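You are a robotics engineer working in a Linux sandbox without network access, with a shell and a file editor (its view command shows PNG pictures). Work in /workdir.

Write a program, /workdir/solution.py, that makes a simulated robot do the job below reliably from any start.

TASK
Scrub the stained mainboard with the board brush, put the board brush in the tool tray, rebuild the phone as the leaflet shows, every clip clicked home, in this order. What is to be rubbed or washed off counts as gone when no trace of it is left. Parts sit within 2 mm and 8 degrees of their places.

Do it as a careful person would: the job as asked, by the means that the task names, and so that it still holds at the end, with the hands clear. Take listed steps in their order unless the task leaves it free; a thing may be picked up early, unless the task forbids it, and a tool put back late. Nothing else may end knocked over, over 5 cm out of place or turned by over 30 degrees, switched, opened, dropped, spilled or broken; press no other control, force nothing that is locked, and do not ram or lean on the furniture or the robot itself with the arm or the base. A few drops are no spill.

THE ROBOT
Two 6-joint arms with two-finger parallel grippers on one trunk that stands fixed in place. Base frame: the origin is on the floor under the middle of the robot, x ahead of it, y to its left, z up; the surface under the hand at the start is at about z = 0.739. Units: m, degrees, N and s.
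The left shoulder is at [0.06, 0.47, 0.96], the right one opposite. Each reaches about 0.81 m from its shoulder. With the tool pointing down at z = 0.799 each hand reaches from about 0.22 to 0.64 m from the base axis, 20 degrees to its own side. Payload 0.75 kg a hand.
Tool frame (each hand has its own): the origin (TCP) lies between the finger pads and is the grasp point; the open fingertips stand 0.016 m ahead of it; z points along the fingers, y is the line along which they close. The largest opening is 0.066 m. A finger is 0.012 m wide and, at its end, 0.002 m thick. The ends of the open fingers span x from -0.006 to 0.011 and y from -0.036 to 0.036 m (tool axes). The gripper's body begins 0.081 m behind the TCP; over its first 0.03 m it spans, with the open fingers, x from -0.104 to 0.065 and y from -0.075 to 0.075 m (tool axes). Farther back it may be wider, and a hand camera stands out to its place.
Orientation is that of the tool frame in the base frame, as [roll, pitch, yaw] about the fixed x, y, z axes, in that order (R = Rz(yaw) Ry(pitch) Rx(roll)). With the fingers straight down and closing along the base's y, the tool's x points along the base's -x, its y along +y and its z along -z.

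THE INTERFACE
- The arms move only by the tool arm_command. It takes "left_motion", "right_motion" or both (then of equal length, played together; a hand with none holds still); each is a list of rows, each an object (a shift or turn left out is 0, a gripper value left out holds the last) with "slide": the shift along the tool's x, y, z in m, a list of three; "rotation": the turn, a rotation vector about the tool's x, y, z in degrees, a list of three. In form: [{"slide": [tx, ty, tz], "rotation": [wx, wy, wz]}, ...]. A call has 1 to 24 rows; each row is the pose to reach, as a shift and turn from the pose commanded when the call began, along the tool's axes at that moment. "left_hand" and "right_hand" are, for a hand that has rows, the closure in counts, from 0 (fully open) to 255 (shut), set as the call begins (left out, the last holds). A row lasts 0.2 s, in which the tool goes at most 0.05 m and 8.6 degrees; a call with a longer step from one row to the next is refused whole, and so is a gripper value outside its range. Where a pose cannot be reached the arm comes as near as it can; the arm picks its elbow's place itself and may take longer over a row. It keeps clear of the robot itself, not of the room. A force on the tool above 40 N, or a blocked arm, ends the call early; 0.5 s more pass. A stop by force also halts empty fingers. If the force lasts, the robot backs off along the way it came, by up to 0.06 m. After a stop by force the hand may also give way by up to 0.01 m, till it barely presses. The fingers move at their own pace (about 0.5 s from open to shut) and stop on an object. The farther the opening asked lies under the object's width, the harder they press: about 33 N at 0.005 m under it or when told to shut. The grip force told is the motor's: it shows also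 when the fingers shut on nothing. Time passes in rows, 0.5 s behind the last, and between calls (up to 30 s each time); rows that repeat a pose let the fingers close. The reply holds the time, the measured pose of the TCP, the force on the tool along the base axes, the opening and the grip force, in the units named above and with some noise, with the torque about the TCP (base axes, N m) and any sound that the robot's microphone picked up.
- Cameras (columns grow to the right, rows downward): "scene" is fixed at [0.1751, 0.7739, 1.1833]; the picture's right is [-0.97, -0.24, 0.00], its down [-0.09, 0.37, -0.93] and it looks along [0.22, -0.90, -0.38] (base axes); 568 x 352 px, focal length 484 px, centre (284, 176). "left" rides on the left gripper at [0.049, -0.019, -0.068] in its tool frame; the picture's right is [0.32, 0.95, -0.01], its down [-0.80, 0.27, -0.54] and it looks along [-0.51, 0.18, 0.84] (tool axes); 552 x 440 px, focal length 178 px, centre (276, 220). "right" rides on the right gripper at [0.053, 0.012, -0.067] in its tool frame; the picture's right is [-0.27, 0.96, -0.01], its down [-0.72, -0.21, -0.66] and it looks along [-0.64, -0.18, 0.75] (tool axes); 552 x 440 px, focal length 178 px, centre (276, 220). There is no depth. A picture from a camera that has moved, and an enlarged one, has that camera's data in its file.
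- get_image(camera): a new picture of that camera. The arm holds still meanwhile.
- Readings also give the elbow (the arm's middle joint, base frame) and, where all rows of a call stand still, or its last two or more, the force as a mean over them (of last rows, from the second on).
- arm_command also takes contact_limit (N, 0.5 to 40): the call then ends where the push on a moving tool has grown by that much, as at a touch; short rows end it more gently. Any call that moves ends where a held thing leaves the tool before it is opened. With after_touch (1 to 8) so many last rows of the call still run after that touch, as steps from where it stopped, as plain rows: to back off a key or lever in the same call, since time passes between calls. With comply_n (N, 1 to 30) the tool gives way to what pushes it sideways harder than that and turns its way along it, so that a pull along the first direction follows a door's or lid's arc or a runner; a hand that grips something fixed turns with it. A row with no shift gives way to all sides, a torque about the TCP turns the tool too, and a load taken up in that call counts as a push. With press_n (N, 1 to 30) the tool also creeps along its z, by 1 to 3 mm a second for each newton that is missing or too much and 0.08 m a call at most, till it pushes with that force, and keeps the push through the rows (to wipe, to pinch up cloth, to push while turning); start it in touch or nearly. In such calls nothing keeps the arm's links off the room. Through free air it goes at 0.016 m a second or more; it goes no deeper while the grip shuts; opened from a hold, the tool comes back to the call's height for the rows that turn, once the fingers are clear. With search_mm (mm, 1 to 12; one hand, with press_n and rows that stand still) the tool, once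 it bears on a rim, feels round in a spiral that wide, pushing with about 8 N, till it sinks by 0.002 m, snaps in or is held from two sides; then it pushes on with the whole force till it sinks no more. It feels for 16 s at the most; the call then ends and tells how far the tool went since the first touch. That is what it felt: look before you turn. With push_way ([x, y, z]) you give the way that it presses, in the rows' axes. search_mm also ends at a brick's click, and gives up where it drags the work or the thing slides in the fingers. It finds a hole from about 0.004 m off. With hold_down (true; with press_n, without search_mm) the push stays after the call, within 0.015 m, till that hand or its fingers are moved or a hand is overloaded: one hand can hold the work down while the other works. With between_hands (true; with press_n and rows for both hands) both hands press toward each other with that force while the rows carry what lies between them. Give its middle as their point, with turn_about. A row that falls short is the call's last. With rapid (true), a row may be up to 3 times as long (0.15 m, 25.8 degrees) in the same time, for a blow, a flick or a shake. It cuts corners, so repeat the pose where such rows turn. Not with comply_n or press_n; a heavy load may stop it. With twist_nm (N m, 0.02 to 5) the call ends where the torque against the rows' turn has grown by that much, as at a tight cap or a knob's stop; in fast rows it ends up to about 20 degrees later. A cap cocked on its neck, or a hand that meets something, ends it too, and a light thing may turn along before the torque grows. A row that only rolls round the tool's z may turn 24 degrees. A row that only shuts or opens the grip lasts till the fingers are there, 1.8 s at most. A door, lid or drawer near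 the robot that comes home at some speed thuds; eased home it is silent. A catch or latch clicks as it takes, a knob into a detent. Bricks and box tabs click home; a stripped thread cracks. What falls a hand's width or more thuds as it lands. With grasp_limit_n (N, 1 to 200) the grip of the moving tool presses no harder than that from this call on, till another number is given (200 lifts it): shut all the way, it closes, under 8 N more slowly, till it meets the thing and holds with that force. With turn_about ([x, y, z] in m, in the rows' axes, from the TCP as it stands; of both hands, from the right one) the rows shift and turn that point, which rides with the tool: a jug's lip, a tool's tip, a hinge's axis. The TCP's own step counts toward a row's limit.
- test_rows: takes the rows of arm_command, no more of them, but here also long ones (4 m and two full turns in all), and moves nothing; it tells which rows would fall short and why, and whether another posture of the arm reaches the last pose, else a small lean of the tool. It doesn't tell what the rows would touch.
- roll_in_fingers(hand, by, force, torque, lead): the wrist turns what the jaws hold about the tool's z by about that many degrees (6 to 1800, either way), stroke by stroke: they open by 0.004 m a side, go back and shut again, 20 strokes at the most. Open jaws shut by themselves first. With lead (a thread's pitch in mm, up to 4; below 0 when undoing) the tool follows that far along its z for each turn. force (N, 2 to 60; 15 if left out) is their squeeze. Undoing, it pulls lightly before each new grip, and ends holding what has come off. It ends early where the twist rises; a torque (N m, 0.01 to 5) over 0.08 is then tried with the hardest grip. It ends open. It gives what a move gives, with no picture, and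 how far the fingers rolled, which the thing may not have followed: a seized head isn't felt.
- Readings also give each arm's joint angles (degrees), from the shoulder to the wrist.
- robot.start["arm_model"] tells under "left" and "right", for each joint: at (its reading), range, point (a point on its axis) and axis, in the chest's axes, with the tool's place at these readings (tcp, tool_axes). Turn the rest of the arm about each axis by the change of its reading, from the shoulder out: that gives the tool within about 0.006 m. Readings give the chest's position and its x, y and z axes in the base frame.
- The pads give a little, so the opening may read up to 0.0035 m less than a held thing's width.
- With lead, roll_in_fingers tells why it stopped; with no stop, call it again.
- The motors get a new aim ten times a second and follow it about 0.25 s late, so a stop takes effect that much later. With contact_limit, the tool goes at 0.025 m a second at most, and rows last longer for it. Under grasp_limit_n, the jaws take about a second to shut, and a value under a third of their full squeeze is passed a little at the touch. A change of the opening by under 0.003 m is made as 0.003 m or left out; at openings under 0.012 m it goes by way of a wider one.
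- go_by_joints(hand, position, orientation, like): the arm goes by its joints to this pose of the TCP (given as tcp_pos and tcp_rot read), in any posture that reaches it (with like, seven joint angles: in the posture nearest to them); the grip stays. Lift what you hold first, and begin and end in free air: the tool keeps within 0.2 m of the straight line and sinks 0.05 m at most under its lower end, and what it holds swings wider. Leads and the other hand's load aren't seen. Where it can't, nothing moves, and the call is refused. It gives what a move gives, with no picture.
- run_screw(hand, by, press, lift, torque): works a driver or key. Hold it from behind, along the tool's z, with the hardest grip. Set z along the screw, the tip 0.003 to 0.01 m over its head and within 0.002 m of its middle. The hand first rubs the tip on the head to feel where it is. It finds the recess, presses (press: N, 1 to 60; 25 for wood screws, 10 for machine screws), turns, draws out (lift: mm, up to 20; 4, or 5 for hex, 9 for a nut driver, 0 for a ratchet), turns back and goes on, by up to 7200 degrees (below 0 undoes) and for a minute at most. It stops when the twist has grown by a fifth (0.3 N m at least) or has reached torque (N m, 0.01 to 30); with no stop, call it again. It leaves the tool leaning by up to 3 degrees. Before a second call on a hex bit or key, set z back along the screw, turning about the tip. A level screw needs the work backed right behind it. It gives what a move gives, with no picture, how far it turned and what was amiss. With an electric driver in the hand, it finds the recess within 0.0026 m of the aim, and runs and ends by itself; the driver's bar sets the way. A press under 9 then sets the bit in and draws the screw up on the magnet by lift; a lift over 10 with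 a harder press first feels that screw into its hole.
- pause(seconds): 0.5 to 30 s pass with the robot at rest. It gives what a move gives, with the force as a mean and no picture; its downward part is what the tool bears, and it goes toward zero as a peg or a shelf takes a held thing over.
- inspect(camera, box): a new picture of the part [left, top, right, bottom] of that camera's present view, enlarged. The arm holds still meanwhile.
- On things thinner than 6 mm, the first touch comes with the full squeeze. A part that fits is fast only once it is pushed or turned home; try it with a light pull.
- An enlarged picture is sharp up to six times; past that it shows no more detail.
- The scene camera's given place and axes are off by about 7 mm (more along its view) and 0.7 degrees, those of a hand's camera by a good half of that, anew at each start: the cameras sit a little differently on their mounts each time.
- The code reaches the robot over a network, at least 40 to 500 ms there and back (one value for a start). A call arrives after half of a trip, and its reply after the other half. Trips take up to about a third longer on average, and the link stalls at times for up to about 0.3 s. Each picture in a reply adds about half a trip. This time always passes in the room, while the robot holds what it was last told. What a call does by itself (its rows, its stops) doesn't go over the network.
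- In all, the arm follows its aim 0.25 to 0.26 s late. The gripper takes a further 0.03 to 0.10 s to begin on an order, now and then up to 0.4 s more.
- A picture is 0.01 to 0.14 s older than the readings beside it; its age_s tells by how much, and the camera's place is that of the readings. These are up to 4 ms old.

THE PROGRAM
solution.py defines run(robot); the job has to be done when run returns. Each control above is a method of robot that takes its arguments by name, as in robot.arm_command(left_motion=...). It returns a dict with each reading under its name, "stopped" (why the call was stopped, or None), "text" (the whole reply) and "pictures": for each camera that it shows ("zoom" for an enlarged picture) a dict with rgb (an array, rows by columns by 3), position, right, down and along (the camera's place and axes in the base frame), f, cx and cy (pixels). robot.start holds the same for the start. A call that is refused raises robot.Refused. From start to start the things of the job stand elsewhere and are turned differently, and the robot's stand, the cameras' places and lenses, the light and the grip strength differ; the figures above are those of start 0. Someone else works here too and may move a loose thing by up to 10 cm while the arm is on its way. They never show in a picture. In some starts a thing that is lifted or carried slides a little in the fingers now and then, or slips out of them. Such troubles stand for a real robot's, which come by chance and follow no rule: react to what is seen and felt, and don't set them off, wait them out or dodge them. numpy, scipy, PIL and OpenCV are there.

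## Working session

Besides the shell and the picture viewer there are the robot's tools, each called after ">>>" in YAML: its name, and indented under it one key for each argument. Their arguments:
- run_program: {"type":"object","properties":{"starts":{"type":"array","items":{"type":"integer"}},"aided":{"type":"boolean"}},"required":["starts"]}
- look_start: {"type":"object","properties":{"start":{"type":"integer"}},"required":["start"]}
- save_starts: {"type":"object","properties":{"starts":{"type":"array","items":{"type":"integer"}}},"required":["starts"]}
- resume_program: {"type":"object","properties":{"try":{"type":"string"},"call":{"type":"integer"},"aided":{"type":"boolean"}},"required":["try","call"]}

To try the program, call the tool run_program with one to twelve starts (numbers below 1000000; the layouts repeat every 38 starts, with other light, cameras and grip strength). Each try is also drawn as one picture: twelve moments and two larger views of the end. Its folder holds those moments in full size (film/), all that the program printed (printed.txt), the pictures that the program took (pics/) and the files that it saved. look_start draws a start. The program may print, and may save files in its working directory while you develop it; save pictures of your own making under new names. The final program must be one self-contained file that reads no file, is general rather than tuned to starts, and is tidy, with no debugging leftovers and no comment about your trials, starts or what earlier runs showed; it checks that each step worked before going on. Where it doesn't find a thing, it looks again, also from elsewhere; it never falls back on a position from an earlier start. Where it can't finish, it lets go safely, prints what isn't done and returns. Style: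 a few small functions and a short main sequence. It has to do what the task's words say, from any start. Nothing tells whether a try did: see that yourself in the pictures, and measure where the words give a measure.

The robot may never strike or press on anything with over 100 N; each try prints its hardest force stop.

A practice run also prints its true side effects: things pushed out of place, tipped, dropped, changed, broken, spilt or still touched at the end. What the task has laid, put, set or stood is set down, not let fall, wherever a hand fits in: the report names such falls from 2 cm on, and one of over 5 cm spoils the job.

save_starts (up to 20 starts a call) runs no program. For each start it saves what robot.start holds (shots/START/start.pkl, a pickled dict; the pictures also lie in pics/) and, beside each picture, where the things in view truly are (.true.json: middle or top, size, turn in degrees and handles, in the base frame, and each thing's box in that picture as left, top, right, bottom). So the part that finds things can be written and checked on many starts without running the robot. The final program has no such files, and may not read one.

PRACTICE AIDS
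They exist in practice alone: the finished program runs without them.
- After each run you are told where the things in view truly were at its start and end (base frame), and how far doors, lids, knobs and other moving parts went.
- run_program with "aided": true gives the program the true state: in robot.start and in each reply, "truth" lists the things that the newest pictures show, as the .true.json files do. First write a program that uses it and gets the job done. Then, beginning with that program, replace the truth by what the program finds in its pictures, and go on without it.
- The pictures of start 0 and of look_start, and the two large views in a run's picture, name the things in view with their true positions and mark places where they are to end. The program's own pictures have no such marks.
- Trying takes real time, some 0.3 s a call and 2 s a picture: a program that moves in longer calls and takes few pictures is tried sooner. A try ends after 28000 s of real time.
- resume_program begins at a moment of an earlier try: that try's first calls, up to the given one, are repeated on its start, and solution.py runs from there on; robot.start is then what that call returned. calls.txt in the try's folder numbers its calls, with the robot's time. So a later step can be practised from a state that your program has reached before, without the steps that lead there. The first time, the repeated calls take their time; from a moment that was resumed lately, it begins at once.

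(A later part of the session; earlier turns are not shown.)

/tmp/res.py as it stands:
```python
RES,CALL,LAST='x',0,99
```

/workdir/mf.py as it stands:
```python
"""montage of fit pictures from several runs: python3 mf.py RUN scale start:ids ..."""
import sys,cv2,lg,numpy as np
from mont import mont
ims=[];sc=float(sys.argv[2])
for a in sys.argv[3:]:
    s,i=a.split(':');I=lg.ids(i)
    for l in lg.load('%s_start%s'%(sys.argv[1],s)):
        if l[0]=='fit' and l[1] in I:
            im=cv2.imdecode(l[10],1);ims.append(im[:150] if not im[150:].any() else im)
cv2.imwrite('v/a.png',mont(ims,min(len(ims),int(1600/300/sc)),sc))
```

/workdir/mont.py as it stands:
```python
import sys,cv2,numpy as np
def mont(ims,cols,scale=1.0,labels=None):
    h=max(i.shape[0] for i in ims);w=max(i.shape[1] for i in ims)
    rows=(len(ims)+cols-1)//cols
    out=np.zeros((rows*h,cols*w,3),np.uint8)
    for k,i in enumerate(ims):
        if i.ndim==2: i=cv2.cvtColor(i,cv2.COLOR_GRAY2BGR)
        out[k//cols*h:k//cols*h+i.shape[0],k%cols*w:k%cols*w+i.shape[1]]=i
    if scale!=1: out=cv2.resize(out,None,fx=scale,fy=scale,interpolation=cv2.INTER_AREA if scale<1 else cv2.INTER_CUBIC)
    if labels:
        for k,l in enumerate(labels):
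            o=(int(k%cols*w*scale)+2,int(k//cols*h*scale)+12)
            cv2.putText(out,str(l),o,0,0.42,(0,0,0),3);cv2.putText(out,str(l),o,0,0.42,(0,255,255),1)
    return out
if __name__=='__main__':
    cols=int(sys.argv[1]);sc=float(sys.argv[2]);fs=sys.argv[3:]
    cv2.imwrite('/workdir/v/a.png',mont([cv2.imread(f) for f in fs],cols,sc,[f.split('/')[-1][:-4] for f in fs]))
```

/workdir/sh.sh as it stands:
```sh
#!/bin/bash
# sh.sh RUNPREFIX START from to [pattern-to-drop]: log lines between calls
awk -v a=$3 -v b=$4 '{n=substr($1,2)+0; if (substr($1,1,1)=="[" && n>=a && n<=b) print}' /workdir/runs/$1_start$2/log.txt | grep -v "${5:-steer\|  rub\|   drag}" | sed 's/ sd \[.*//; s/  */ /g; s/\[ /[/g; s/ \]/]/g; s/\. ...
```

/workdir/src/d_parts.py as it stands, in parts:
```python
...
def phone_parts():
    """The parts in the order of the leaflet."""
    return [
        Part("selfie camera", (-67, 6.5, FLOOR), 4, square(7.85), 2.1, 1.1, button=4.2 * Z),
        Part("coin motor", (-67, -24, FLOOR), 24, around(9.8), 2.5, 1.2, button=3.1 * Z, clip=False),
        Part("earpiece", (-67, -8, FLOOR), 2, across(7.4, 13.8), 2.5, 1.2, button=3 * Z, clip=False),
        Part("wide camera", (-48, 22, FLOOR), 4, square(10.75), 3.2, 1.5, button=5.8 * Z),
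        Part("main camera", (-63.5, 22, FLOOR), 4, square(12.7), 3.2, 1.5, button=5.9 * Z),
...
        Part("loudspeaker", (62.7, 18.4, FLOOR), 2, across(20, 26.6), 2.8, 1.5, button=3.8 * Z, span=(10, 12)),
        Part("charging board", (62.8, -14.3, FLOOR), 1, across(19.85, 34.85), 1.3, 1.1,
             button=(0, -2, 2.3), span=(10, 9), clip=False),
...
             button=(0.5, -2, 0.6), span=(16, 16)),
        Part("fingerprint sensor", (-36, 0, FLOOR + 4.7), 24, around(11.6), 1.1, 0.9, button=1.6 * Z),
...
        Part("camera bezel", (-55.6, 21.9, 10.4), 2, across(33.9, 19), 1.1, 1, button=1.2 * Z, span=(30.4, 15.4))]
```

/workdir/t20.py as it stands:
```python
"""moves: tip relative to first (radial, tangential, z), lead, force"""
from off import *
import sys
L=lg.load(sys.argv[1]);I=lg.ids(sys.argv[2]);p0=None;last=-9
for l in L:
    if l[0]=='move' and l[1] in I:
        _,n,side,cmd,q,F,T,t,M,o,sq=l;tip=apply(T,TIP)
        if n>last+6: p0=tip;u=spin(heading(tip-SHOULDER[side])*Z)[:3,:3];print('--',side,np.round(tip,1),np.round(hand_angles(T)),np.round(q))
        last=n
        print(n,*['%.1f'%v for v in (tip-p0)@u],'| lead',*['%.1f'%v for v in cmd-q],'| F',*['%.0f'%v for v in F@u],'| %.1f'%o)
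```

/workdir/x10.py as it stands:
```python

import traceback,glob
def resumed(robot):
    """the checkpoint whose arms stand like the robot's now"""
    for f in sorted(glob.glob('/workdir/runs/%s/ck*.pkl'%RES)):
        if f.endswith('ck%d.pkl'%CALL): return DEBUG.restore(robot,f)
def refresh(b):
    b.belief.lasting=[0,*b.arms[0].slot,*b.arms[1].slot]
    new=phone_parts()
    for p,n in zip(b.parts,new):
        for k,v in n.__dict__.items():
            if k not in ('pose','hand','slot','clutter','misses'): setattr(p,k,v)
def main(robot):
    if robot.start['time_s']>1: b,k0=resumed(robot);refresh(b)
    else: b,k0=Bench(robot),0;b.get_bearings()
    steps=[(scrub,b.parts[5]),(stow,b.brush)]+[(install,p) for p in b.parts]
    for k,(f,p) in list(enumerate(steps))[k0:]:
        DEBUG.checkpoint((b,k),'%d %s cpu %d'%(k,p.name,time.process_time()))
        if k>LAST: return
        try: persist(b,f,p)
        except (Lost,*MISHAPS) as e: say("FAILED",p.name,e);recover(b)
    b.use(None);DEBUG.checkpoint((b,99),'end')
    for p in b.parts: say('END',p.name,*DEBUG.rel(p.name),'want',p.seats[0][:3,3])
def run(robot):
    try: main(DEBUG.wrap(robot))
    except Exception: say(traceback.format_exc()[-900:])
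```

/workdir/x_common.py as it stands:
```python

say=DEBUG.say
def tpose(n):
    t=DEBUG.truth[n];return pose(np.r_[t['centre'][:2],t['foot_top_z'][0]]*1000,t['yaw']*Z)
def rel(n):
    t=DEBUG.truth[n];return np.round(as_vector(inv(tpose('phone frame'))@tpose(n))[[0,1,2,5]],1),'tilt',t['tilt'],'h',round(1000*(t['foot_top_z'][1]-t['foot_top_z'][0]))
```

```bash
cd /workdir && cat > t41.py <<'E'
import glob,re,sys,collections
C=collections.Counter();N=collections.Counter()
for f in sorted(glob.glob('runs/039*/log.txt')+glob.glob('runs/04*/log.txt')):
    out='';cur=None
    for l in open(f):
        m=re.match(r'\[(\d+) (\d+)s\] SHUT (.*?) (\S+) of (\S+)',l)
        if m:
            cur=None
            if abs(float(m[4])+.7-float(m[5]))<2: cur=(m[3].replace('board ','').replace('stained ','').replace('camera ','').replace('back ','').replace('link ','')[:5],int(m[2]));N[cur[0]]+=1;out+='.'
        elif cur and 'TROUBLE' in l and 'left the tool' in l:
            t=int(re.match(r'\[\d+ (\d+)s',l)[1]);out=out[:-1]+'[%s %d]'%(cur[0],t-cur[1]);C[cur[0]]+=1;cur=None
        elif 'INSPECT' in l or 'MISFIT' in l: cur=None
    print(f.split('/')[1].replace('_start',':'),out,end=' | ')
print('\n',{k:'%d/%d'%(C[k],N[k]) for k in N})
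E
timeout 100 python3 t41.py
```

```text
039:38  | 039:39  | 039:40  | 039:41  | 039:42  | 039:44  | 039:45  | 039:46  | 039:48  | 039:52  | 039:54  | 039:73  | 040:112 .....[wide  90]..........[shiel 2][shiel 2].. | 040:76 .............[charg 3].....[cover 8].. | 040:77 ..[selfi 6]...............[finge 2]......[bezel 9].[bezel 9].. | 040:79 .................[shiel 2][shiel 3]...... | 040:80 ............................. | 040:81 ....[coin  28]..............[shiel 4].[shiel 2]...[cover 4][cover 3].[cover 20]....... | 040:86 .[selfi 6][selfi 2]...[wide  13].............. | 040:87 .[brush 6]................... | 040:89 ......[earpi 2].................. | 040:90 ................................. | 040:96 ...[selfi 2]....................... | 040:97 [brush 8].[brush 6].........[selfi 4]...[selfi 4]......[selfi 2].....[selfi 5].........[wide  9].............................................................[main  7]....[main  7]...................[flat  8].....[shiel 6]....[shiel 2].[shiel 2].[finge 3]....... | 041:1051 .........[brush 2].[brush 3].[brush 2]. | 041:1053 ........... | 041:1056 ........ | 041:1058 [ribbo 9].........[finge 2]. | 041:1063  | 041:118 ....[cover 12].. | 041:119 ..[shiel 19]..[cover 3]... | 041:128 ...[finge 3].. | 041:129 ...... | 041:131 ......... | 041:135 ..... | 041:150 .....[cover 13]... | 
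 {'brush': '6/46', 'selfi': '8/50', 'coin ': '1/13', 'earpi': '1/24', 'wide ': '3/80', 'main ': '2/44', 'mainb': '0/28', 'louds': '0/25', 'charg': '1/24', 'flat ': '1/19', 'ribbo': '1/14', 'shiel': '10/54', 'finge': '4/26', 'cover': '7/42', 'bezel': '2/46'}
```

```bash
cd /workdir; (timeout 100 python3 -u t30.py 041 finger; timeout 100 python3 -u t30.py 040 finger) | sed 's/fingerprint sensor//; s/fingerprint//' | cut -c1-105; timeout 60 python3 t20.py 041_start1058 695-700; timeout 60 python3 t20.py 041_start128 476-481
```

```text
1056 659  10.9 of 11. lean10 D feel -0.39 low 0.27 y-0.6 mv 0.3 -0.0 0.1 L -0.9 -0.3 ok
1056 708  0.0 of 11.6 lean15 D feel 1.87 low 0.07 y-0.1 mv 0.0 0.4 0.0 L 0.0 0.0 +0 the fingers missed th
1056 746  10.9 of 11. lean11 D feel 0.04 low -0.07 y0.7 mv 0.6 0.7 -0.5 L 0.1 -0.4 ok
1056 784  10.9 of 11. lean5 D feel 0.83 low -1.09 y2.2 mv 1.0 -0.6 -0.1 L -0.4 0.1 ok
1058 697  10.9 of 11. lean11 D feel 0.56 low 0.19 y-0.4 mv 0.1 0.5 0.0 L -0.2 -0.3 +2 left the tool; the 
118 502  11.1 of 11. lean25 D feel -0.04 low 0.23 y-0.1 mv 0.3 0.4 0.2 L -2.0 -0.3 ok
119 643  11.1 of 11. lean30 D feel -0.15 low 0.30 y-0.6 mv 0.9 0.1 0.5 L -1.2 -0.4 ok
128 478  10.8 of 11. lean35 D feel 0.00 low -0.09 y0.5 mv -0.1 0.6 -0.1 L -1.5 -0.4 +2 left the tool; the
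128 510  10.9 of 11. lean-35 D feel 0.89 low 0.05 y-1.0 mv -0.3 -0.2 0.1 L -0.4 -0.4 ok
129 481  11.1 of 11. lean20 D feel -0.17 low -0.08 y0.2 mv 2.0 2.6 0.8 L -1.1 -0.4 ok
131 501  11.1 of 11. lean15 D feel -0.28 low 0.15 y-0.3 mv 0.4 0.1 -0.1 L -0.3 -0.6 ok
135 687  0.0 of 11.6 lean35 D feel 0.93 low -0.23 y-0.2 mv 1.4 -0.1 3.0 L -2.7 -0.5 +0 the fingers missed
135 736  11.1 of 11. lean35 D feel 0.53 low 0.04 y-1.3 mv 1.3 -0.9 -2.3 L -0.2 -0.7 ok
150 443  11.0 of 11. lean0 D feel -0.10 low 0.38 y-0.0 mv 0.5 0.0 -0.0 L -0.3 -0.3 ok
112 2131  10.9 of 11. lean-1 D feel -0.15 low 0.09 y0.3 mv 0.4 -0.2 0.1 L -1.8 -0.6 ok
77 2182  11.2 of 11. lean26 D feel -0.24 low -0.21 y0.3 mv 0.0 -0.3 -0.5 L -0.4 -0.3 ok
77 2275  10.8 of 11. lean20 D feel  low 0.07 y0.2 mv 0.3 -0.7 0.0 L -1.4 -0.8 +3 left the tool; the comma
77 2311  10.8 of 11. lean21 D feel  low 0.13 y0.1 mv -0.1 0.1 0.0 L -1.2 -1.0 ok
79 2909  10.8 of 11. lean35 D feel 0.68 low 0.14 y-0.2 mv -0.7 0.8 -0.4 L -1.2 -0.7 ok
80 2327  11.0 of 11. lean25 D feel 0.18 low -0.06 y-0.4 mv 0.6 -0.2 0.1 L -1.0 -0.3 ok
81 4013  11.0 of 11. lean32 D feel -0.01 low -0.12 y-0.5 mv -1.5 -0.6 -0.3 L -1.2 -0.2 ok
86 2686  10.9 of 11. lean20 D feel 0.32 low -0.03 y0.9 mv 0.9 -0.5 1.2 L -2.0 -0.7 ok
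87 2188  11.2 of 11. lean19 D feel 0.11 low 0.18 y-0.0 mv 0.6 -0.6 0.3 L -1.0 -0.7 ok
89 2950  0.3 of 11.6 lean32 D feel -0.57 low -0.19 y-0.1 mv 1.0 0.1 3.5 L -2.6 -0.2 +0 the fingers missed
89 2985  10.7 of 11. lean-31 D feel -0.98 low -0.05 y0.6 mv 2.3 -0.4 -2.4 L -0.3 -1.0 ok
90 2485  11.0 of 11. lean34 D feel 0.11 low 0.00 y0.4 mv 0.0 -0.1 -1.1 L -0.6 -0.8 ok
96 2726  10.9 of 11. lean10 D feel 0.12 low -0.06 y0.0 mv 0.7 -0.7 -0.2 L -0.3 -0.4 ok
97 7691  0.0 of 11.6 lean35 D feel 0.33 low 0.25 y-0.9 mv 2.2 0.4 4.4 L -2.6 -0.5 +0 the fingers missed t
97 7725  10.7 of 11. lean35 D feel 0.40 low 0.09 y-0.2 mv -0.1 0.8 -0.1 L -1.4 -0.6 +2 left the tool; the
97 7759  11.0 of 11. lean34 D feel 0.46 low 0.04 y-0.3 mv 0.5 0.4 -1.0 L -0.4 -0.6 ok
-- left [402.7 223.6 744.2] [-48.  11.   0.] [ 36.  29. 112.   1.  28. -16.]
695 0.0 0.0 0.0 | lead -0.0 -0.2 -0.3 -0.3 0.1 0.3 | F 1 -1 4 | 26.0
696 -0.0 0.0 -0.3 | lead -0.0 -0.2 -0.3 -0.3 0.1 0.3 | F 0 -0 3 | 26.0
697 0.2 0.4 -0.3 | lead -0.0 -0.9 -0.3 0.4 -0.0 -0.2 | F 5 -0 0 | 10.9
699 -0.0 0.3 10.6 | lead 0.0 0.0 0.0 0.0 0.0 0.0 | F -4 0 0 | 0.8
700 1.4 0.3 11.5 | lead -0.0 -0.8 -0.3 0.1 0.2 -0.1 | F 1 -1 -6 | 7.3
-- left [481.3 107.  751.5] [-119.   35.   -1.] [  30.   56.   62.   35.   68. -106.]
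476 0.0 0.0 0.0 | lead 0.0 -2.6 -0.3 0.5 -0.3 -0.1 | F -0 -0 -5 | 23.8
477 1.0 0.2 0.0 | lead -0.0 -1.5 -0.4 0.4 -0.0 -0.1 | F -1 -0 -2 | 23.8
478 1.6 0.5 -0.1 | lead -0.0 -1.5 -0.4 0.1 0.1 -0.0 | F 8 1 1 | 10.8
480 1.8 0.4 12.5 | lead 0.0 0.0 0.0 0.0 0.0 0.0 | F -8 -2 2 | 0.0
481 4.1 1.1 15.0 | lead 0.0 -1.5 0.1 0.2 -0.2 0.1 | F -1 -1 -4 | 6.0
```

```bash
cd /workdir && ./sh.sh 041 128 470 480 | cut -c1-100; ./sh.sh 041 1058 690 699 | cut -c1-100; timeout 100 python3 -u mf.py 041 1.05 1058:101,103,104 128:78,79
```

```text
[473] fit 78 l fingerprint sensor q 0.66 s 0.5 [-0.89 -0.74 -0.21 0.04 0.01 0.25]
[477] before [0.82 0.46 -0.27 0.52 -0.24 0.22] low -0.09 [-0.8 0.3 -1.8]
[478] SHUT fingerprint sensor 10.8 of 11.6
[479] fit 79 l fingerprint sensor held q 0.72 s 2.1 [0.16 0.74 1.06 0.66 -0.73 0.04]
[480] TEXT ['stopped in row 4 (left hand): the held thing left the tool; the commanded pose is now t
[480] TROUBLE stopped in row 4 (left hand): the held thing left the tool; the commanded pose is now 
[691] fit 102 l fingerprint sensor q 0.66 s 0.3 [0.44 0.03 -1.06 0.02 0.06 -0.12]
[696] before [-0.46 -0.42 0.01 -0.02 -0.83 0.03] low 0.19 [0 -0.6 2.8]
[697] SHUT fingerprint sensor 10.9 of 11.6
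[698] fit 103 l fingerprint sensor held q 0.63 s 0.7 [0.49 -0.11 -0.94 0.07 0.33 -0.08]
[699] TEXT ['stopped in row 4 (left hand): the held thing left the tool; the commanded pose is now t
[699] TROUBLE stopped in row 4 (left hand): the held thing left the tool; the commanded pose is now 
```

View /workdir/v/a.png

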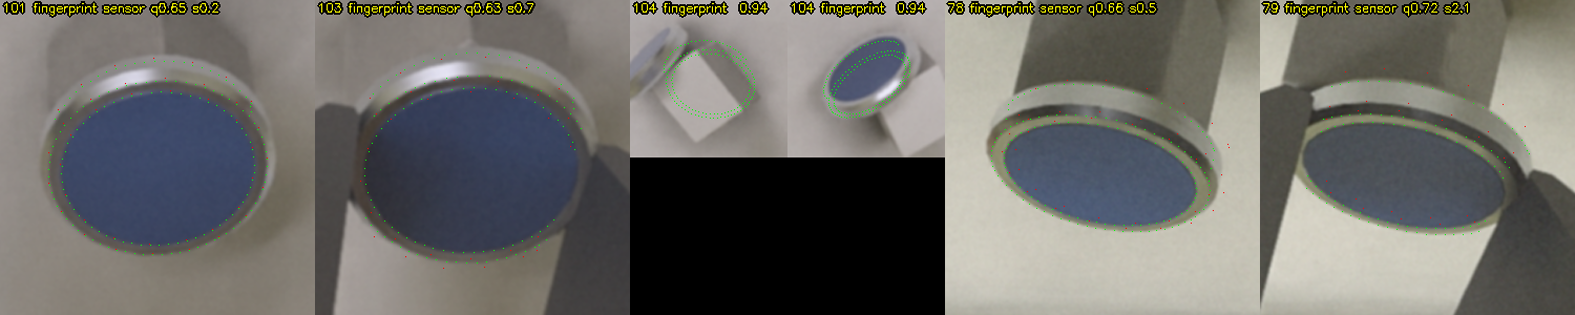

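```bash
cd /workdir; ls; wc -l src/*; cat mk.sh; cat rs.sh
```

```text
a3.py
a4.py
a5.py
b1.py
b10.py
b2.py
b3.py
b4.py
b5.py
b6.py
b7.py
b8.py
b9.py
ba.py
d36.py
e1.py
ed.py
f1.py
f2.py
f3.py
f4.py
geo.py
kin.py
lg.py
lib0.py
lib1.py
lt.sh
m1.py
m2.py
mf.py
mk.sh
mont.py
names.py
off.py
parts0.py
pg.py
pics
rs.sh
runs
sh.sh
shots
sm.sh
solution.py
src
src_ctx10
src_ctx11
src_ctx12
src_ctx4
src_ctx7
src_ctx8
src_ctx9
st.py
start0
t1.py
t10.py
t11.py
t12.py
t13.py
t14.py
t15.py
t16.py
t17.py
t18.py
t19.py
t2.py
t20.py
t21.py
t22.py
t23.py
t24.py
t3.py
t30.py
t31.py
t32.py
t33.py
t34.py
t35.py
t36.py
t37.py
t38.py
t39.py
t4.py
t40.py
t41.py
t5.py
t6.py
t7.py
t8.py
t9.py
truth.py
v
x1.py
x10.py
x11.py
x12.py
x13.py
x2.py
x3.py
x4.py
x5.py
x6.py
x7.py
x8.py
x9.py
x_common.py
x_hand.py
   128 src/a_math.py
   236 src/b_shapes.py
   431 src/c_vision.py
    76 src/d_parts.py
   307 src/e_arm.py
   198 src/f_plan.py
   274 src/g_hand.py
   261 src/h_bench.py
   196 src/i_job.py
   173 src/z_debug.py
  2280 total
#!/bin/bash
# usage: mk.sh experiment.py
cd /workdir; cat src/a_math.py src/b_shapes.py src/c_vision.py src/d_parts.py src/e_arm.py src/f_plan.py src/g_hand.py src/h_bench.py src/i_job.py src/z_debug.py "$@" > solution.py; python3 -c "import solution"
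#!/bin/bash
# rs.sh TRY CALL LAST [extra.py]: build solution.py that resumes from that checkpoint
echo "RES,CALL,LAST='$1',$2,${3:-99}" > /tmp/res.py; /workdir/mk.sh x_common.py /tmp/res.py x10.py $4 $5
```

```bash
cd /workdir; cat src/a_math.py src/d_parts.py src/e_arm.py
```

```text
from collections import namedtuple
from contextlib import suppress
from itertools import product
from operator import itemgetter

import cv2
import numpy as np
from numpy.linalg import inv, norm
from scipy import fft
from scipy.ndimage import gaussian_filter1d
from scipy.spatial.transform import Rotation

# ---------------------------------------------------------------- geometry
# Lengths are in mm, angles in degrees, poses are 4 x 4 matrices.

X, Y, Z = np.eye(3)
first = itemgetter(0)


def pose(shift=(0, 0, 0), turn=(0, 0, 0)):
    """The pose with this origin and this rotation vector."""
    T = np.eye(4)
    T[:3, :3] = cv2.Rodrigues(np.radians(np.array(turn, float)))[0]
    T[:3, 3] = shift
    return T


def spin(turn):
    return pose(turn=turn)


def nudge(x):
    return pose(x[:3], x[3:6])


def as_vector(T):
    """Origin and rotation vector of a pose; the inverse of nudge."""
    R = T[:3, :3]
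    w = np.array([R[2, 1] - R[1, 2], R[0, 2] - R[2, 0], R[1, 0] - R[0, 1]]) / 2
    if np.trace(R) < 0:
        return np.r_[T[:3, 3], Rotation.from_matrix(R).as_rotvec(degrees=True)]
    angle = np.arctan2(norm(w), (np.trace(R) - 1) / 2)
    return np.concatenate([T[:3, 3], np.degrees(w / np.sinc(angle / np.pi))])


def apply(T, points):
    return np.asarray(points) @ T[:3, :3].T + T[:3, 3]


def unit(v):
    return v / np.maximum(norm(v, axis=-1, keepdims=True), 1e-9)


def heading(v):
    return np.degrees(np.arctan2(v[1], v[0]))


def wrap(angle, period=360):
    return (angle + period / 2) % period - period / 2


def tilt(T):
    return np.degrees(np.arccos(np.clip(T[2, 2], -1, 1)))


def level(T):
    """The same pose with its z upright."""
    return pose(T[:3, 3], heading(T[:, 0]) * Z)


def raised(T, height):
    return pose(height * Z) @ T


def between(A, B, t):
    """The pose at the fraction t of the straight way from A to B."""
    return A @ nudge(t * as_vector(inv(A) @ B))


def adjoint(T):
    """Turns a small motion in the axes of T into the same motion in the outer axes."""
    A = np.zeros((6, 6))
    A[:3, :3] = A[3:, 3:] = T[:3, :3]
    A[:3, 3:] = np.radians(np.cross(T[:3, 3], T[:3, :3].T).T)
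    return A


# -------------------------------------------------------------- kinematics

SHOULDER = {"left": np.array([60., 470, 960]), "right": np.array([60., -470, 960])}
MIRROR = {"left": np.array([-1, 1, 1, -1, 1, -1]), "right": np.ones(6)}
AXES = np.array([Z, Y, Y, X, Y, X])
HAND_LENGTH, CROOK = 199.75, 59.55
LINKS = [pose(), pose([CROOK, 0, 300], -90 * Y), pose(300 * X), pose(), pose(), pose(HAND_LENGTH * X, 90 * Y)]


def chain(side, q):
    """The frames of the six joints and of the tool."""
    frames = [pose(SHOULDER[side])]
    for angle, axis, link in zip(q * MIRROR[side], AXES, LINKS):
        frames.append(frames[-1] @ spin(angle * axis) @ link)
    return frames


def forward(side, q):
    return chain(side, q)[-1]


def jacobian(side, q):
    """The tool's motion, in its own axes, for one degree of each joint."""
    frames = np.array(chain(side, q))
    frames = inv(frames[-1]) @ frames[:-1]
    axes = np.einsum("jab,jb->ja", frames[:, :3, :3], AXES * MIRROR[side][:, None])
    return np.c_[np.radians(np.cross(frames[:, :3, 3], axes)), axes].T


def inverse(side, T):
    """The joint angles for a tool pose, or for many, with the elbow up and the wrist bent down."""
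    upper, crook = np.hypot(300, CROOK), np.arctan2(CROOK, 300)
    x, y, z = np.moveaxis(T[..., :3, 3] - HAND_LENGTH * T[..., :3, 2] - SHOULDER[side], -1, 0)
    span, waist = np.sqrt(x * x + y * y + z * z), np.arctan2(y, x)
    lift = np.arccos(z / span) - np.arccos(np.minimum(1, (span ** 2 + CROOK ** 2) / (2 * upper * span))) - crook
    elbow = np.arccos(np.clip((span ** 2 - upper ** 2 - 300 ** 2) / (600 * upper), -1, 1)) + crook
    x, y, z = np.moveaxis(T[..., :3, :3], (-2, -1), (0, 1))
    x, y = x * np.cos(waist) + y * np.sin(waist), y * np.cos(waist) - x * np.sin(waist)
    x, z = x * np.sin(lift + elbow) + z * np.cos(lift + elbow), z * np.sin(lift + elbow) - x * np.cos(lift + elbow)
    bends = np.arctan2(y[2], -z[2]), np.arccos(np.clip(x[2], -1, 1)), np.arctan2(x[1], -x[0])
    return np.degrees(np.stack([waist, lift, elbow, *bends], -1)) * MIRROR[side]


# A place to pinch a thing: its middle, direction and width, what speaks against it, and how deep the fingers may go.
Grip = namedtuple("Grip", "x y yaw width against depth", defaults=(0, np.inf))


class Item(Thing):
    """A thing to be carried.

    waist: at what height it is pinched; depth: how far under that the fingertips reach;
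    sides: shapes of their own for a thing that looks quite different once it has rolled over.
    """

    def __init__(self, name, fold, grips, waist, depth):
        super().__init__(name, Shape(PRISMS[name]), fold)
        self.grips, self.waist, self.depth = grips, waist, depth
        self.small, self.thin = self.shape.radius < 12, self.shape.face < 2.5
        self.sides, self.roll = {0: self.shape}, 0
        self.clutter, self.misses, self.stops_made = None, [], 0
        self.loose = name in ("wide camera", "main camera")


class Part(Item):
    """A part of the phone, with its place in the frame.

    button: the point of it that is pressed; span: how far apart the fingertips stand there, along its x and y.
    """

    def __init__(self, name, seat, *description, button, span=(0, 0), clip=True):
        super().__init__(name, *description)
        self.seats = [pose(seat, 360 * k / self.fold * Z) for k in range(self.fold)]
        self.button, self.span, self.clip = button, span, clip
        self.broad = self.shape.radius > 60     # it hides the whole frame
        self.laid, self.stuck, self.clicks_before = False, False, None

    def nearest_seat(self, T):
        return max(self.seats, key=lambda seat: seat[:, 0] @ T[:, 0])


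def across(length, width):
    return [Grip(0, 0, 0, width), Grip(0, 0, 90, length)]


def square(width):
    return across(width, width) + [Grip(0, 0, yaw, 1.4 * width, 3) for yaw in (45, 135)]


def around(diameter):
    return [Grip(0, 0, yaw, diameter) for yaw in range(0, 180, 15)]


HEAD_GRIP, HANDLE_GRIPS = [Grip(75, 0, 0, 10.2)], [Grip(x, 0, 0, 12, abs(x + 15) / 60) for x in (-55, -15, 10, 45)]


def phone_parts():
    """The parts in the order of the leaflet."""
    return [
        Part("selfie camera", (-67, 6.5, FLOOR), 4, square(7.85), 2.1, 1.1, button=4.2 * Z),
        Part("coin motor", (-67, -24, FLOOR), 24, around(9.8), 2.5, 1.2, button=3.1 * Z, clip=False),
        Part("earpiece", (-67, -8, FLOOR), 2, across(7.4, 13.8), 2.5, 1.2, button=3 * Z, clip=False),
        Part("wide camera", (-48, 22, FLOOR), 4, square(10.75), 3.2, 1.5, button=5.8 * Z),
        Part("main camera", (-63.5, 22, FLOOR), 4, square(12.7), 3.2, 1.5, button=5.9 * Z),
        Part("stained mainboard", (-29.65, 0, FLOOR), 1, [Grip(-12.85, -7, 90, 33), Grip(-20, -9.45, 0, 45.5, 4)],
             1.5, 3, button=(-13, -4, 2.75), span=(18, 16), clip=False),
        Part("loudspeaker", (62.7, 18.4, FLOOR), 2, across(20, 26.6), 2.8, 1.5, button=3.8 * Z, span=(10, 12)),
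        Part("charging board", (62.8, -14.3, FLOOR), 1, across(19.85, 34.85), 1.3, 1.1,
             button=(0, -2, 2.3), span=(10, 9), clip=False),
        Part("flat battery", (13.25, 4.1, FLOOR), 1, [Grip(x, 0, 0, 55.2, (x / 20) ** 2) for x in (0, -14, 14, -28, 28)],
             3, 1.6, button=4.4 * Z, span=(40, 40), clip=False),
        Part("link ribbon", (25.8, -28.3, FLOOR + 2.8), 2, [Grip(0, 0, 0, 6)], 0.9, 1.4, button=1.8 * Z),
        Part("board shield", (-42.3, 0, FLOOR + 3.8), 1, [Grip(0, -5, 90, 32.4), Grip(-7, -8.45, 0, 42.8, 4)], 0.5, 1.1,
             button=(0.5, -2, 0.6), span=(16, 16)),
        Part("fingerprint sensor", (-36, 0, FLOOR + 4.7), 24, around(11.6), 1.1, 0.9, button=1.6 * Z),
        Part("back cover", (0, 0, 8.3), 1, [Grip(-56.5, -9.6, 0, 48.8), Grip(-58.9, 0, 90, 32.3, 2.5, 0.9)], 1.1, 3.2,
             button=2 * Z, span=(30, 30)),
        Part("camera bezel", (-55.6, 21.9, 10.4), 2, across(33.9, 19), 1.1, 1, button=1.2 * Z, span=(30.4, 15.4))]


# -------------------------------------------------------------------- arms

class Trouble(Exception):
    """A step did not work."""


class Lost(Exception):
    """A thing is nowhere to be found."""


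def rows_between(A, B, shift, turn):
    """In how many steps of at most this shift and turn the pose A gets to B."""
    move = as_vector(inv(A) @ B)
    return int(max(norm(move[:3]) / shift, norm(move[3:]) / turn)) + 1


def hand_pose(tip, yaw, lean=0, bank=0):
    """The tool pose with the fingertips there, pointing down, leaning toward the heading yaw and banked about it."""
    return pose(tip, yaw * Z) @ spin(bank * X) @ spin((180 - lean) * Y) @ pose(-TIP)


def fingertips(opening, width=TIP_WIDTH):
    """The corners of the fingers' ends, in the tool's axes."""
    return TIP + np.c_[box(width, opening), np.full(4, -0.2)]


def lowest(T, opening=0):
    """How far down the fingertips reach at a tool pose."""
    return apply(T, fingertips(opening))[:, 2].min()


class Arm:
    """One arm, commanded joint by joint so that its sag and friction can be allowed for."""
    # Command minus angle, in the middle of the friction, for the levers of the upper arm, the forearm and the hand.
    SAG = -np.array([[0, 0, 0], [.96, .64, .13], [0, .45, .08], [0, 0, 0], [0, 0, .35], [0, 0, 0]])
    FRICTION = np.array([.33, .66, .42, .14, .12, .27])     # half the dead band; the shoulder's per degree of sag
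    SCATTER = np.array([.06, .12, .18, .14, .2, .12])       # of where a joint comes to rest
    CREEP = np.array([.015, .01, .01, .2, .2, .15])         # the step at which the friction builds up
    STIFFNESS = np.radians([76, 210, 225, 36, 78, 18]) * 1000     # N mm per degree
    LIFT_LIMIT = 69.9

    def __init__(self, robot, belief, side):
        self.robot, self.belief, self.side = robot, belief, side
        self.slot, self.load, self.clicks, self.q = belief.reserve(len(belief.ARM_DOUBT)), None, 0, 0
        belief.lasting += list(self.slot)
        self.fence = SHOULDER["right"][1]       # how far to the right it goes of its own accord
        self.read(robot.start)
        picture = robot.start["pictures"][side]
        self.focal, self.middle = picture["f"], np.array([picture["cx"], picture["cy"]])
        self.given_mount, self.mount_readings = inv(forward(side, self.q)) @ camera_pose(picture), []
        self.command, self.trim, self.friction = self.q, np.zeros(6), self.FRICTION
        self.trim_doubt, self.friction_doubt = (0.5 * self.SCATTER) ** 2, (0.12 * self.FRICTION) ** 2
        self.fingers = Thing("fingers", None)
        belief.put(self.fingers, np.eye(4), np.zeros(6), self)

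    def call(self, control, **arguments):
        try:
            reply = getattr(self.robot, control)(**arguments)
        except self.robot.Refused as refusal:
            raise Trouble(f"{control} was refused: {refusal}") from None
        heard = "".join(line for line in reply["text"].splitlines() if line.startswith("heard"))
        self.clicks += heard.count("snap") - heard.count("pop")
        return reply

    # what is known about it

    def read(self, reply):
        def value(name):
            return np.array(reply[f"{self.side}_{name}"], float)
        before, self.q = self.q, np.delete(value("joint angles"), 2)
        self.travel = min(1, norm((self.q - before) * [1, 1, .5, 1, .5, .3]) / 30)
        self.belief.loosen(self.slot, np.sqrt(self.travel) * self.belief.ARM_DRIFT)
        self.poses = [pose(value("tcp_pos") * 1000,
                           Rotation.from_euler("xyz", value("tcp_rot"), degrees=True).as_rotvec(degrees=True))]
        self.angles, self.force, self.opening = self.q, value("contact_force"), 1000 * value("opening")
        self.squeeze, self.reply, self.view = value("finger_force"), reply, View()
        self.fuse()

    def fuse(self):
        """The joint angles that agree best with all readings taken at this posture."""
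        back = inv(forward(self.side, self.angles))
        weight = np.sqrt(len(self.poses)) / np.array([.12, .12, .12, .05, .05, .05])
        miss = np.mean([as_vector(back @ T) for T in self.poses], 0)
        A = np.r_[jacobian(self.side, self.angles) * weight[:, None], np.eye(6) / 0.04]
        self.q = self.angles + np.linalg.lstsq(A, np.r_[miss * weight, np.zeros(6)], rcond=None)[0]

    @staticmethod
    def levers(q):
        return np.sin(np.radians([q[1] + 11, q[1] + q[2], q[1] + q[2] + q[4]]))

    def bending(self, q):
        """How each offset and bend of the error model shows in the joints."""
        return np.c_[np.eye(6), np.eye(6)[:, [1, 2, 4]] * (self.levers(q) - [.85, .95, 0])]

    def sensitivity(self):
        J = jacobian(self.side, self.q + self.offsets(self.q))
        return np.c_[J @ self.bending(self.q), np.r_[self.tool[:3, :3].T, np.zeros((3, 3))]]

    def offsets(self, q):
        return self.bending(q) @ self.belief.state[self.slot[:9]]

    def pose_at(self, q):
        return pose(self.belief.state[self.slot[9:12]]) @ forward(self.side, q + self.offsets(q))

    def joints_for(self, T):
        q = inverse(self.side, pose(-self.belief.state[self.slot[9:12]]) @ T)
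        return q - self.offsets(q - self.offsets(q))

    @property
    def tool(self):
        return self.pose_at(self.q)

    @property
    def tip(self):
        return apply(self.tool, TIP)

    @property
    def lowest(self):
        return lowest(self.tool, self.opening)

    @property
    def mount(self):
        return self.given_mount @ nudge(self.belief.state[self.slot[12:]])

    @property
    def eye(self):
        return self.tool @ self.mount

    # its camera

    def snap(self, point=None, size=0):
        """Add a picture to the view from this posture: whole, or enlarged to a patch of that size at the point."""
        while self.travel > 0.01:
            self.read(self.call("pause", seconds=0.5))
        if point is None:
            picture = self.call("get_image", camera=self.side)["pictures"][self.side]
        else:
            seen = apply(inv(self.eye), point)
            scale = self.focal / max(seen[2], 10)
            half = self.middle * np.clip(size * scale / (2 * self.middle[1]), 1 / 6, 1)
            centre = np.clip(seen[:2] * scale + self.middle, half, 2 * self.middle - half)
            box = [float(v) for v in np.r_[centre - half, centre + half]]
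            picture = self.call("inspect", camera=self.side, box=box)["pictures"]["zoom"]
        told = camera_pose(picture) @ inv(self.given_mount)
        self.mount_readings.append(as_vector(inv(told) @ self.poses[0]))
        self.poses.append(told @ nudge(np.mean(self.mount_readings, 0)))
        self.fuse()
        self.view.add(picture)
        DEBUG.picture(self, picture)

    def sight(self, hiding=()):
        """The view from this posture, but for what the fingers and these things hide, and its eye."""
        bodies = [apply(self.tool, blade) for blade in Fingers(self.opening).blades(60)]
        bodies += [apply(thing.place, thing.shape.hull + np.sign(thing.shape.hull) * [2.5, 2.5, 0]) for thing in hiding]
        self.view.screen_off([apply(inv(self.eye), body) for body in bodies])
        return self.view, self.eye

    def hints(self, thing, within, yaws=(-6, -3, 0, 3, 6)):
        """Poses before the camera that a search for a thing finds within so many mm of its place."""
        (T, _, S), shape = self.belief.expect(self, thing), thing.shape
        ray = inv(T)[:3, 3]
        doubt = np.sqrt(ray @ S[:3, :3] @ ray) / (ray @ ray)
        planes = [pose(k * doubt * T[:3, 3]) @ T @ pose(shape.face * Z)
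                  for k in ((-1.6, -0.8, 0, 0.8, 1.6) if doubt * shape.radius > 1.5 * shape.step else (0,))]
        return [None] + [Survey(self.view, plane, shape.radius + 5 * shape.step + within, shape.step).find(shape, yaws)[0][1]
                         for plane in planes]

    def see(self, thing, least=0.35, within=0, hiding=(), **options):
        """Match a thing in the pictures taken at this posture. Gives the share of its edges found, or 0."""
        if thing is not self.fingers:
            self.sight(hiding)
        return self.belief.observe(self, self.view, thing, least, self.hints(thing, within, **options) if within else [None])

    # its motion

    def dead_band(self, q):
        """What the friction's measure is multiplied by: the shoulder's grows with its load."""
        return np.array([1, -self.SAG[1] @ self.levers(q), 1, 1, 1, 1])

    def lead(self, q, ways=0, force=np.zeros(3)):
        """The command that brings the joints, moving these ways, to these angles with the fingertips exerting a force."""
        force = force @ forward(self.side, q)[:3, :3]
        give = np.degrees(jacobian(self.side, q).T) @ np.r_[force, np.radians(np.cross(TIP, force))] / self.STIFFNESS
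        return q + self.SAG @ self.levers(q) + self.trim + ways * self.friction * self.dead_band(q) + give

    def swing(self, T):
        """Go through free air by the joints. This also sets the command to a known pose."""
        q = self.lead(self.joints_for(T))
        aim = forward(self.side, q)
        angles = Rotation.from_matrix(aim[:3, :3]).as_euler("xyz", degrees=True)
        self.read(self.call("go_by_joints", hand=self.side, position=list(aim[:3, 3] / 1000), orientation=list(angles),
                            like=list(np.insert(q, 2, 0))))
        self.command = q

    def send(self, commands, opening=None, **options):
        """Play rows of joint commands."""
        if opening is not None:
            options[f"{self.side}_hand"] = int(round(255 * np.clip(1 - opening / 66, 0, 1)))
        rows = [self.command]
        for q in np.minimum(commands, [360, self.LIFT_LIMIT, 360, 360, 360, 360]):
            n = rows_between(forward(self.side, rows[-1]), forward(self.side, q), 46, 8)
            rows += list(np.linspace(rows[-1], q, n + 1)[1:])
        for k in range(1, len(rows), 24):
            chunk, back = rows[k:k + 24], inv(forward(self.side, self.command))
            moves = [as_vector(back @ forward(self.side, q)) for q in chunk]
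            options[f"{self.side}_motion"] = [{"slide": list(m[:3] / 1000), "rotation": list(m[3:])} for m in moves]
            self.read(self.call("arm_command", **options))
            self.command = self.q if self.reply["stopped"] else chunk[-1]
            DEBUG.move(self)
            if self.reply["stopped"] and (self.load or "left the tool" not in self.reply["stopped"]):
                raise Trouble(self.reply["stopped"])
            if self.load and self.opening < 2:
                raise Trouble(f"the {self.load.name} left the tool")
            if self.reply["stopped"]:
                return self.send(rows[k:])
            if "out of reach" in self.reply["text"]:
                self.swing(pose([2, 0, 2]) @ self.tool)

    def bearing(self, q, force):
        """The command under which the joints stay at these angles while the fingertips bear down with a force."""
        return self.lead(q, np.sign(force) * np.eye(6)[1], -force * Z)

    def grip(self, opening, rows=3, force=0, **options):
        self.send([self.bearing(self.q, force)] * rows, opening, **options)

    def go(self, *goals, pace=30, force=0, **options):
        """Move the tool in straight lines through these poses, easing out of the first and into the last."""
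        poses = [self.tool]
        for start, goal in zip([self.tool, *goals], goals):
            n = rows_between(start, goal, pace, 6.5)
            poses += [between(start, goal, step / n) for step in range(1, n + 1)]
        poses[1:1] = [between(*poses[:2], 0.3)]
        poses[-1:-1] = [between(*poses[-2:], 0.65)]
        path = [self.joints_for(T) for T in poses[1:]]
        ways = np.tanh(np.diff([self.q, *path], axis=0) / self.CREEP)
        self.send([self.lead(q, way, -force * Z) for q, way in zip(path, ways)], **options)

    def rise(self, height, pace=6):
        self.go(raised(self.tool, height), pace=pace)

    def adjust(self, step):
        """Make one small step of the joints, and learn their trim and friction from the miss."""
        before, way = self.q, np.tanh(step / self.CREEP)
        command = self.lead(before + step, way)
        if abs(command - self.command)[:3].max() < 0.15 and not step[1]:
            # The motors ignore a command that barely changes, so vary the shoulder's within its dead band.
            command[1] += np.copysign(0.2, command[1] - self.command[1])
        self.send([command])
        stuck = (abs(self.q - before) < 0.04) * [1, 1, 1, 0, 0, 1]
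        miss, way = (before + step - self.q + 0.1 * way * stuck).clip(-.5, .5), way * self.dead_band(before)
        gain = (step != 0) / (self.trim_doubt + way ** 2 * self.friction_doubt + self.SCATTER ** 2)
        self.trim = (self.trim + gain * self.trim_doubt * miss).clip(-2.5 * self.SCATTER, 2.5 * self.SCATTER)
        self.friction = (self.friction + gain * self.friction_doubt * way * miss).clip(*np.outer([.5, 1.6], self.FRICTION))
        self.trim_doubt = self.trim_doubt * (1 - gain * self.trim_doubt) + (0.02 * self.FRICTION) ** 2
        self.friction_doubt = self.friction_doubt * (1 - gain * way ** 2 * self.friction_doubt) + (0.02 * self.FRICTION) ** 2

    def linearise(self, goal, points):
        """How the joints shift these points of the tool and turn the tool, and what of that is missing to a goal."""
        T = self.tool
        J = np.kron(np.eye(2), T[:3, :3]) @ jacobian(self.side, self.q + self.offsets(self.q))
        levers = np.radians(np.dot(points, T[:3, :3].T))
        return (np.vstack([J[:3] + np.cross(J[3:].T, lever).T for lever in levers] + [J[3:]]),
                np.r_[(apply(goal, points) - apply(T, points)).ravel(), as_vector(goal @ inv(T))[3:]])

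    def steer(self, goal, points, across, upright, tries, turn=2.5):
        """Adjust the joints till these points of the tool are within so many mm of where the goal has them."""
        scale = np.r_[np.tile([across, across, upright], len(points)), turn, turn, 2.5]
        self.trim_doubt = np.maximum(self.trim_doubt, (0.3 * self.SCATTER) ** 2)
        for attempt in range(tries + 1):
            A, miss = self.linearise(goal, points)
            DEBUG.steer(self, attempt, miss, len(points))
            if abs(miss / scale).max() < 1 + attempt / tries or attempt == tries:
                DEBUG.steered(self)
                return abs(miss / scale).max() < 2
            self.adjust(self.best_step(A / scale[:, None], miss / scale))

    @staticmethod
    def best_step(A, miss):
        """The step that removes the miss with the fewest of the three heavy joints, which stay put when unused."""
        for heavy in ((0, 0, 0), (0, 1, 0), (0, 0, 1), (1, 0, 0), (0, 1, 1), (1, 1, 0), (1, 1, 1)):
            used = A * [*heavy, 1, 1, 1]
            step = np.linalg.solve(used.T @ used + 0.3 * np.eye(6), used.T @ miss)
            if abs(A @ step - miss).max() < 0.85 - 0.15 * sum(heavy):
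                break
        return step

    def push(self, force, T):
        """Bear down with this force on what holds the tool up at the pose T."""
        command = self.bearing(self.joints_for(T), force)
        self.send([(self.command + command) / 2, command])

    def drag(self, shift, turn, force=4):
        """Bear down lightly, and pull harder and harder till the fingertips have shifted and turned so far."""
        tips = fingertips(self.opening, 0)[1:3]
        goal = pose(self.tip + shift, turn * Z) @ pose(-self.tip) @ self.tool
        way = unit(self.linearise(goal, tips)[1][:6])
        weight = np.r_[np.ones(6), 0.15, 0.15, 0.15]
        for pull in np.arange(0.5, 6, 0.6):
            A, miss = self.linearise(goal, tips)
            if miss[:6] @ way < 0.4:
                break
            A = A * weight[:, None] * [1, 0, 1, 1, 1, 1]     # the shoulder has too much friction for this
            step = np.linalg.solve(A.T @ A + 0.01 * np.eye(6), A.T @ (miss * [1, 1, 0, 1, 1, 0, 0, 0, 0.15]))
            self.send([self.lead(self.q + step, np.tanh(step / 0.2), pull * unit(shift) - force * Z)])
            DEBUG.say("   drag", apply(goal, TIP) - self.tip, self.force)
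```

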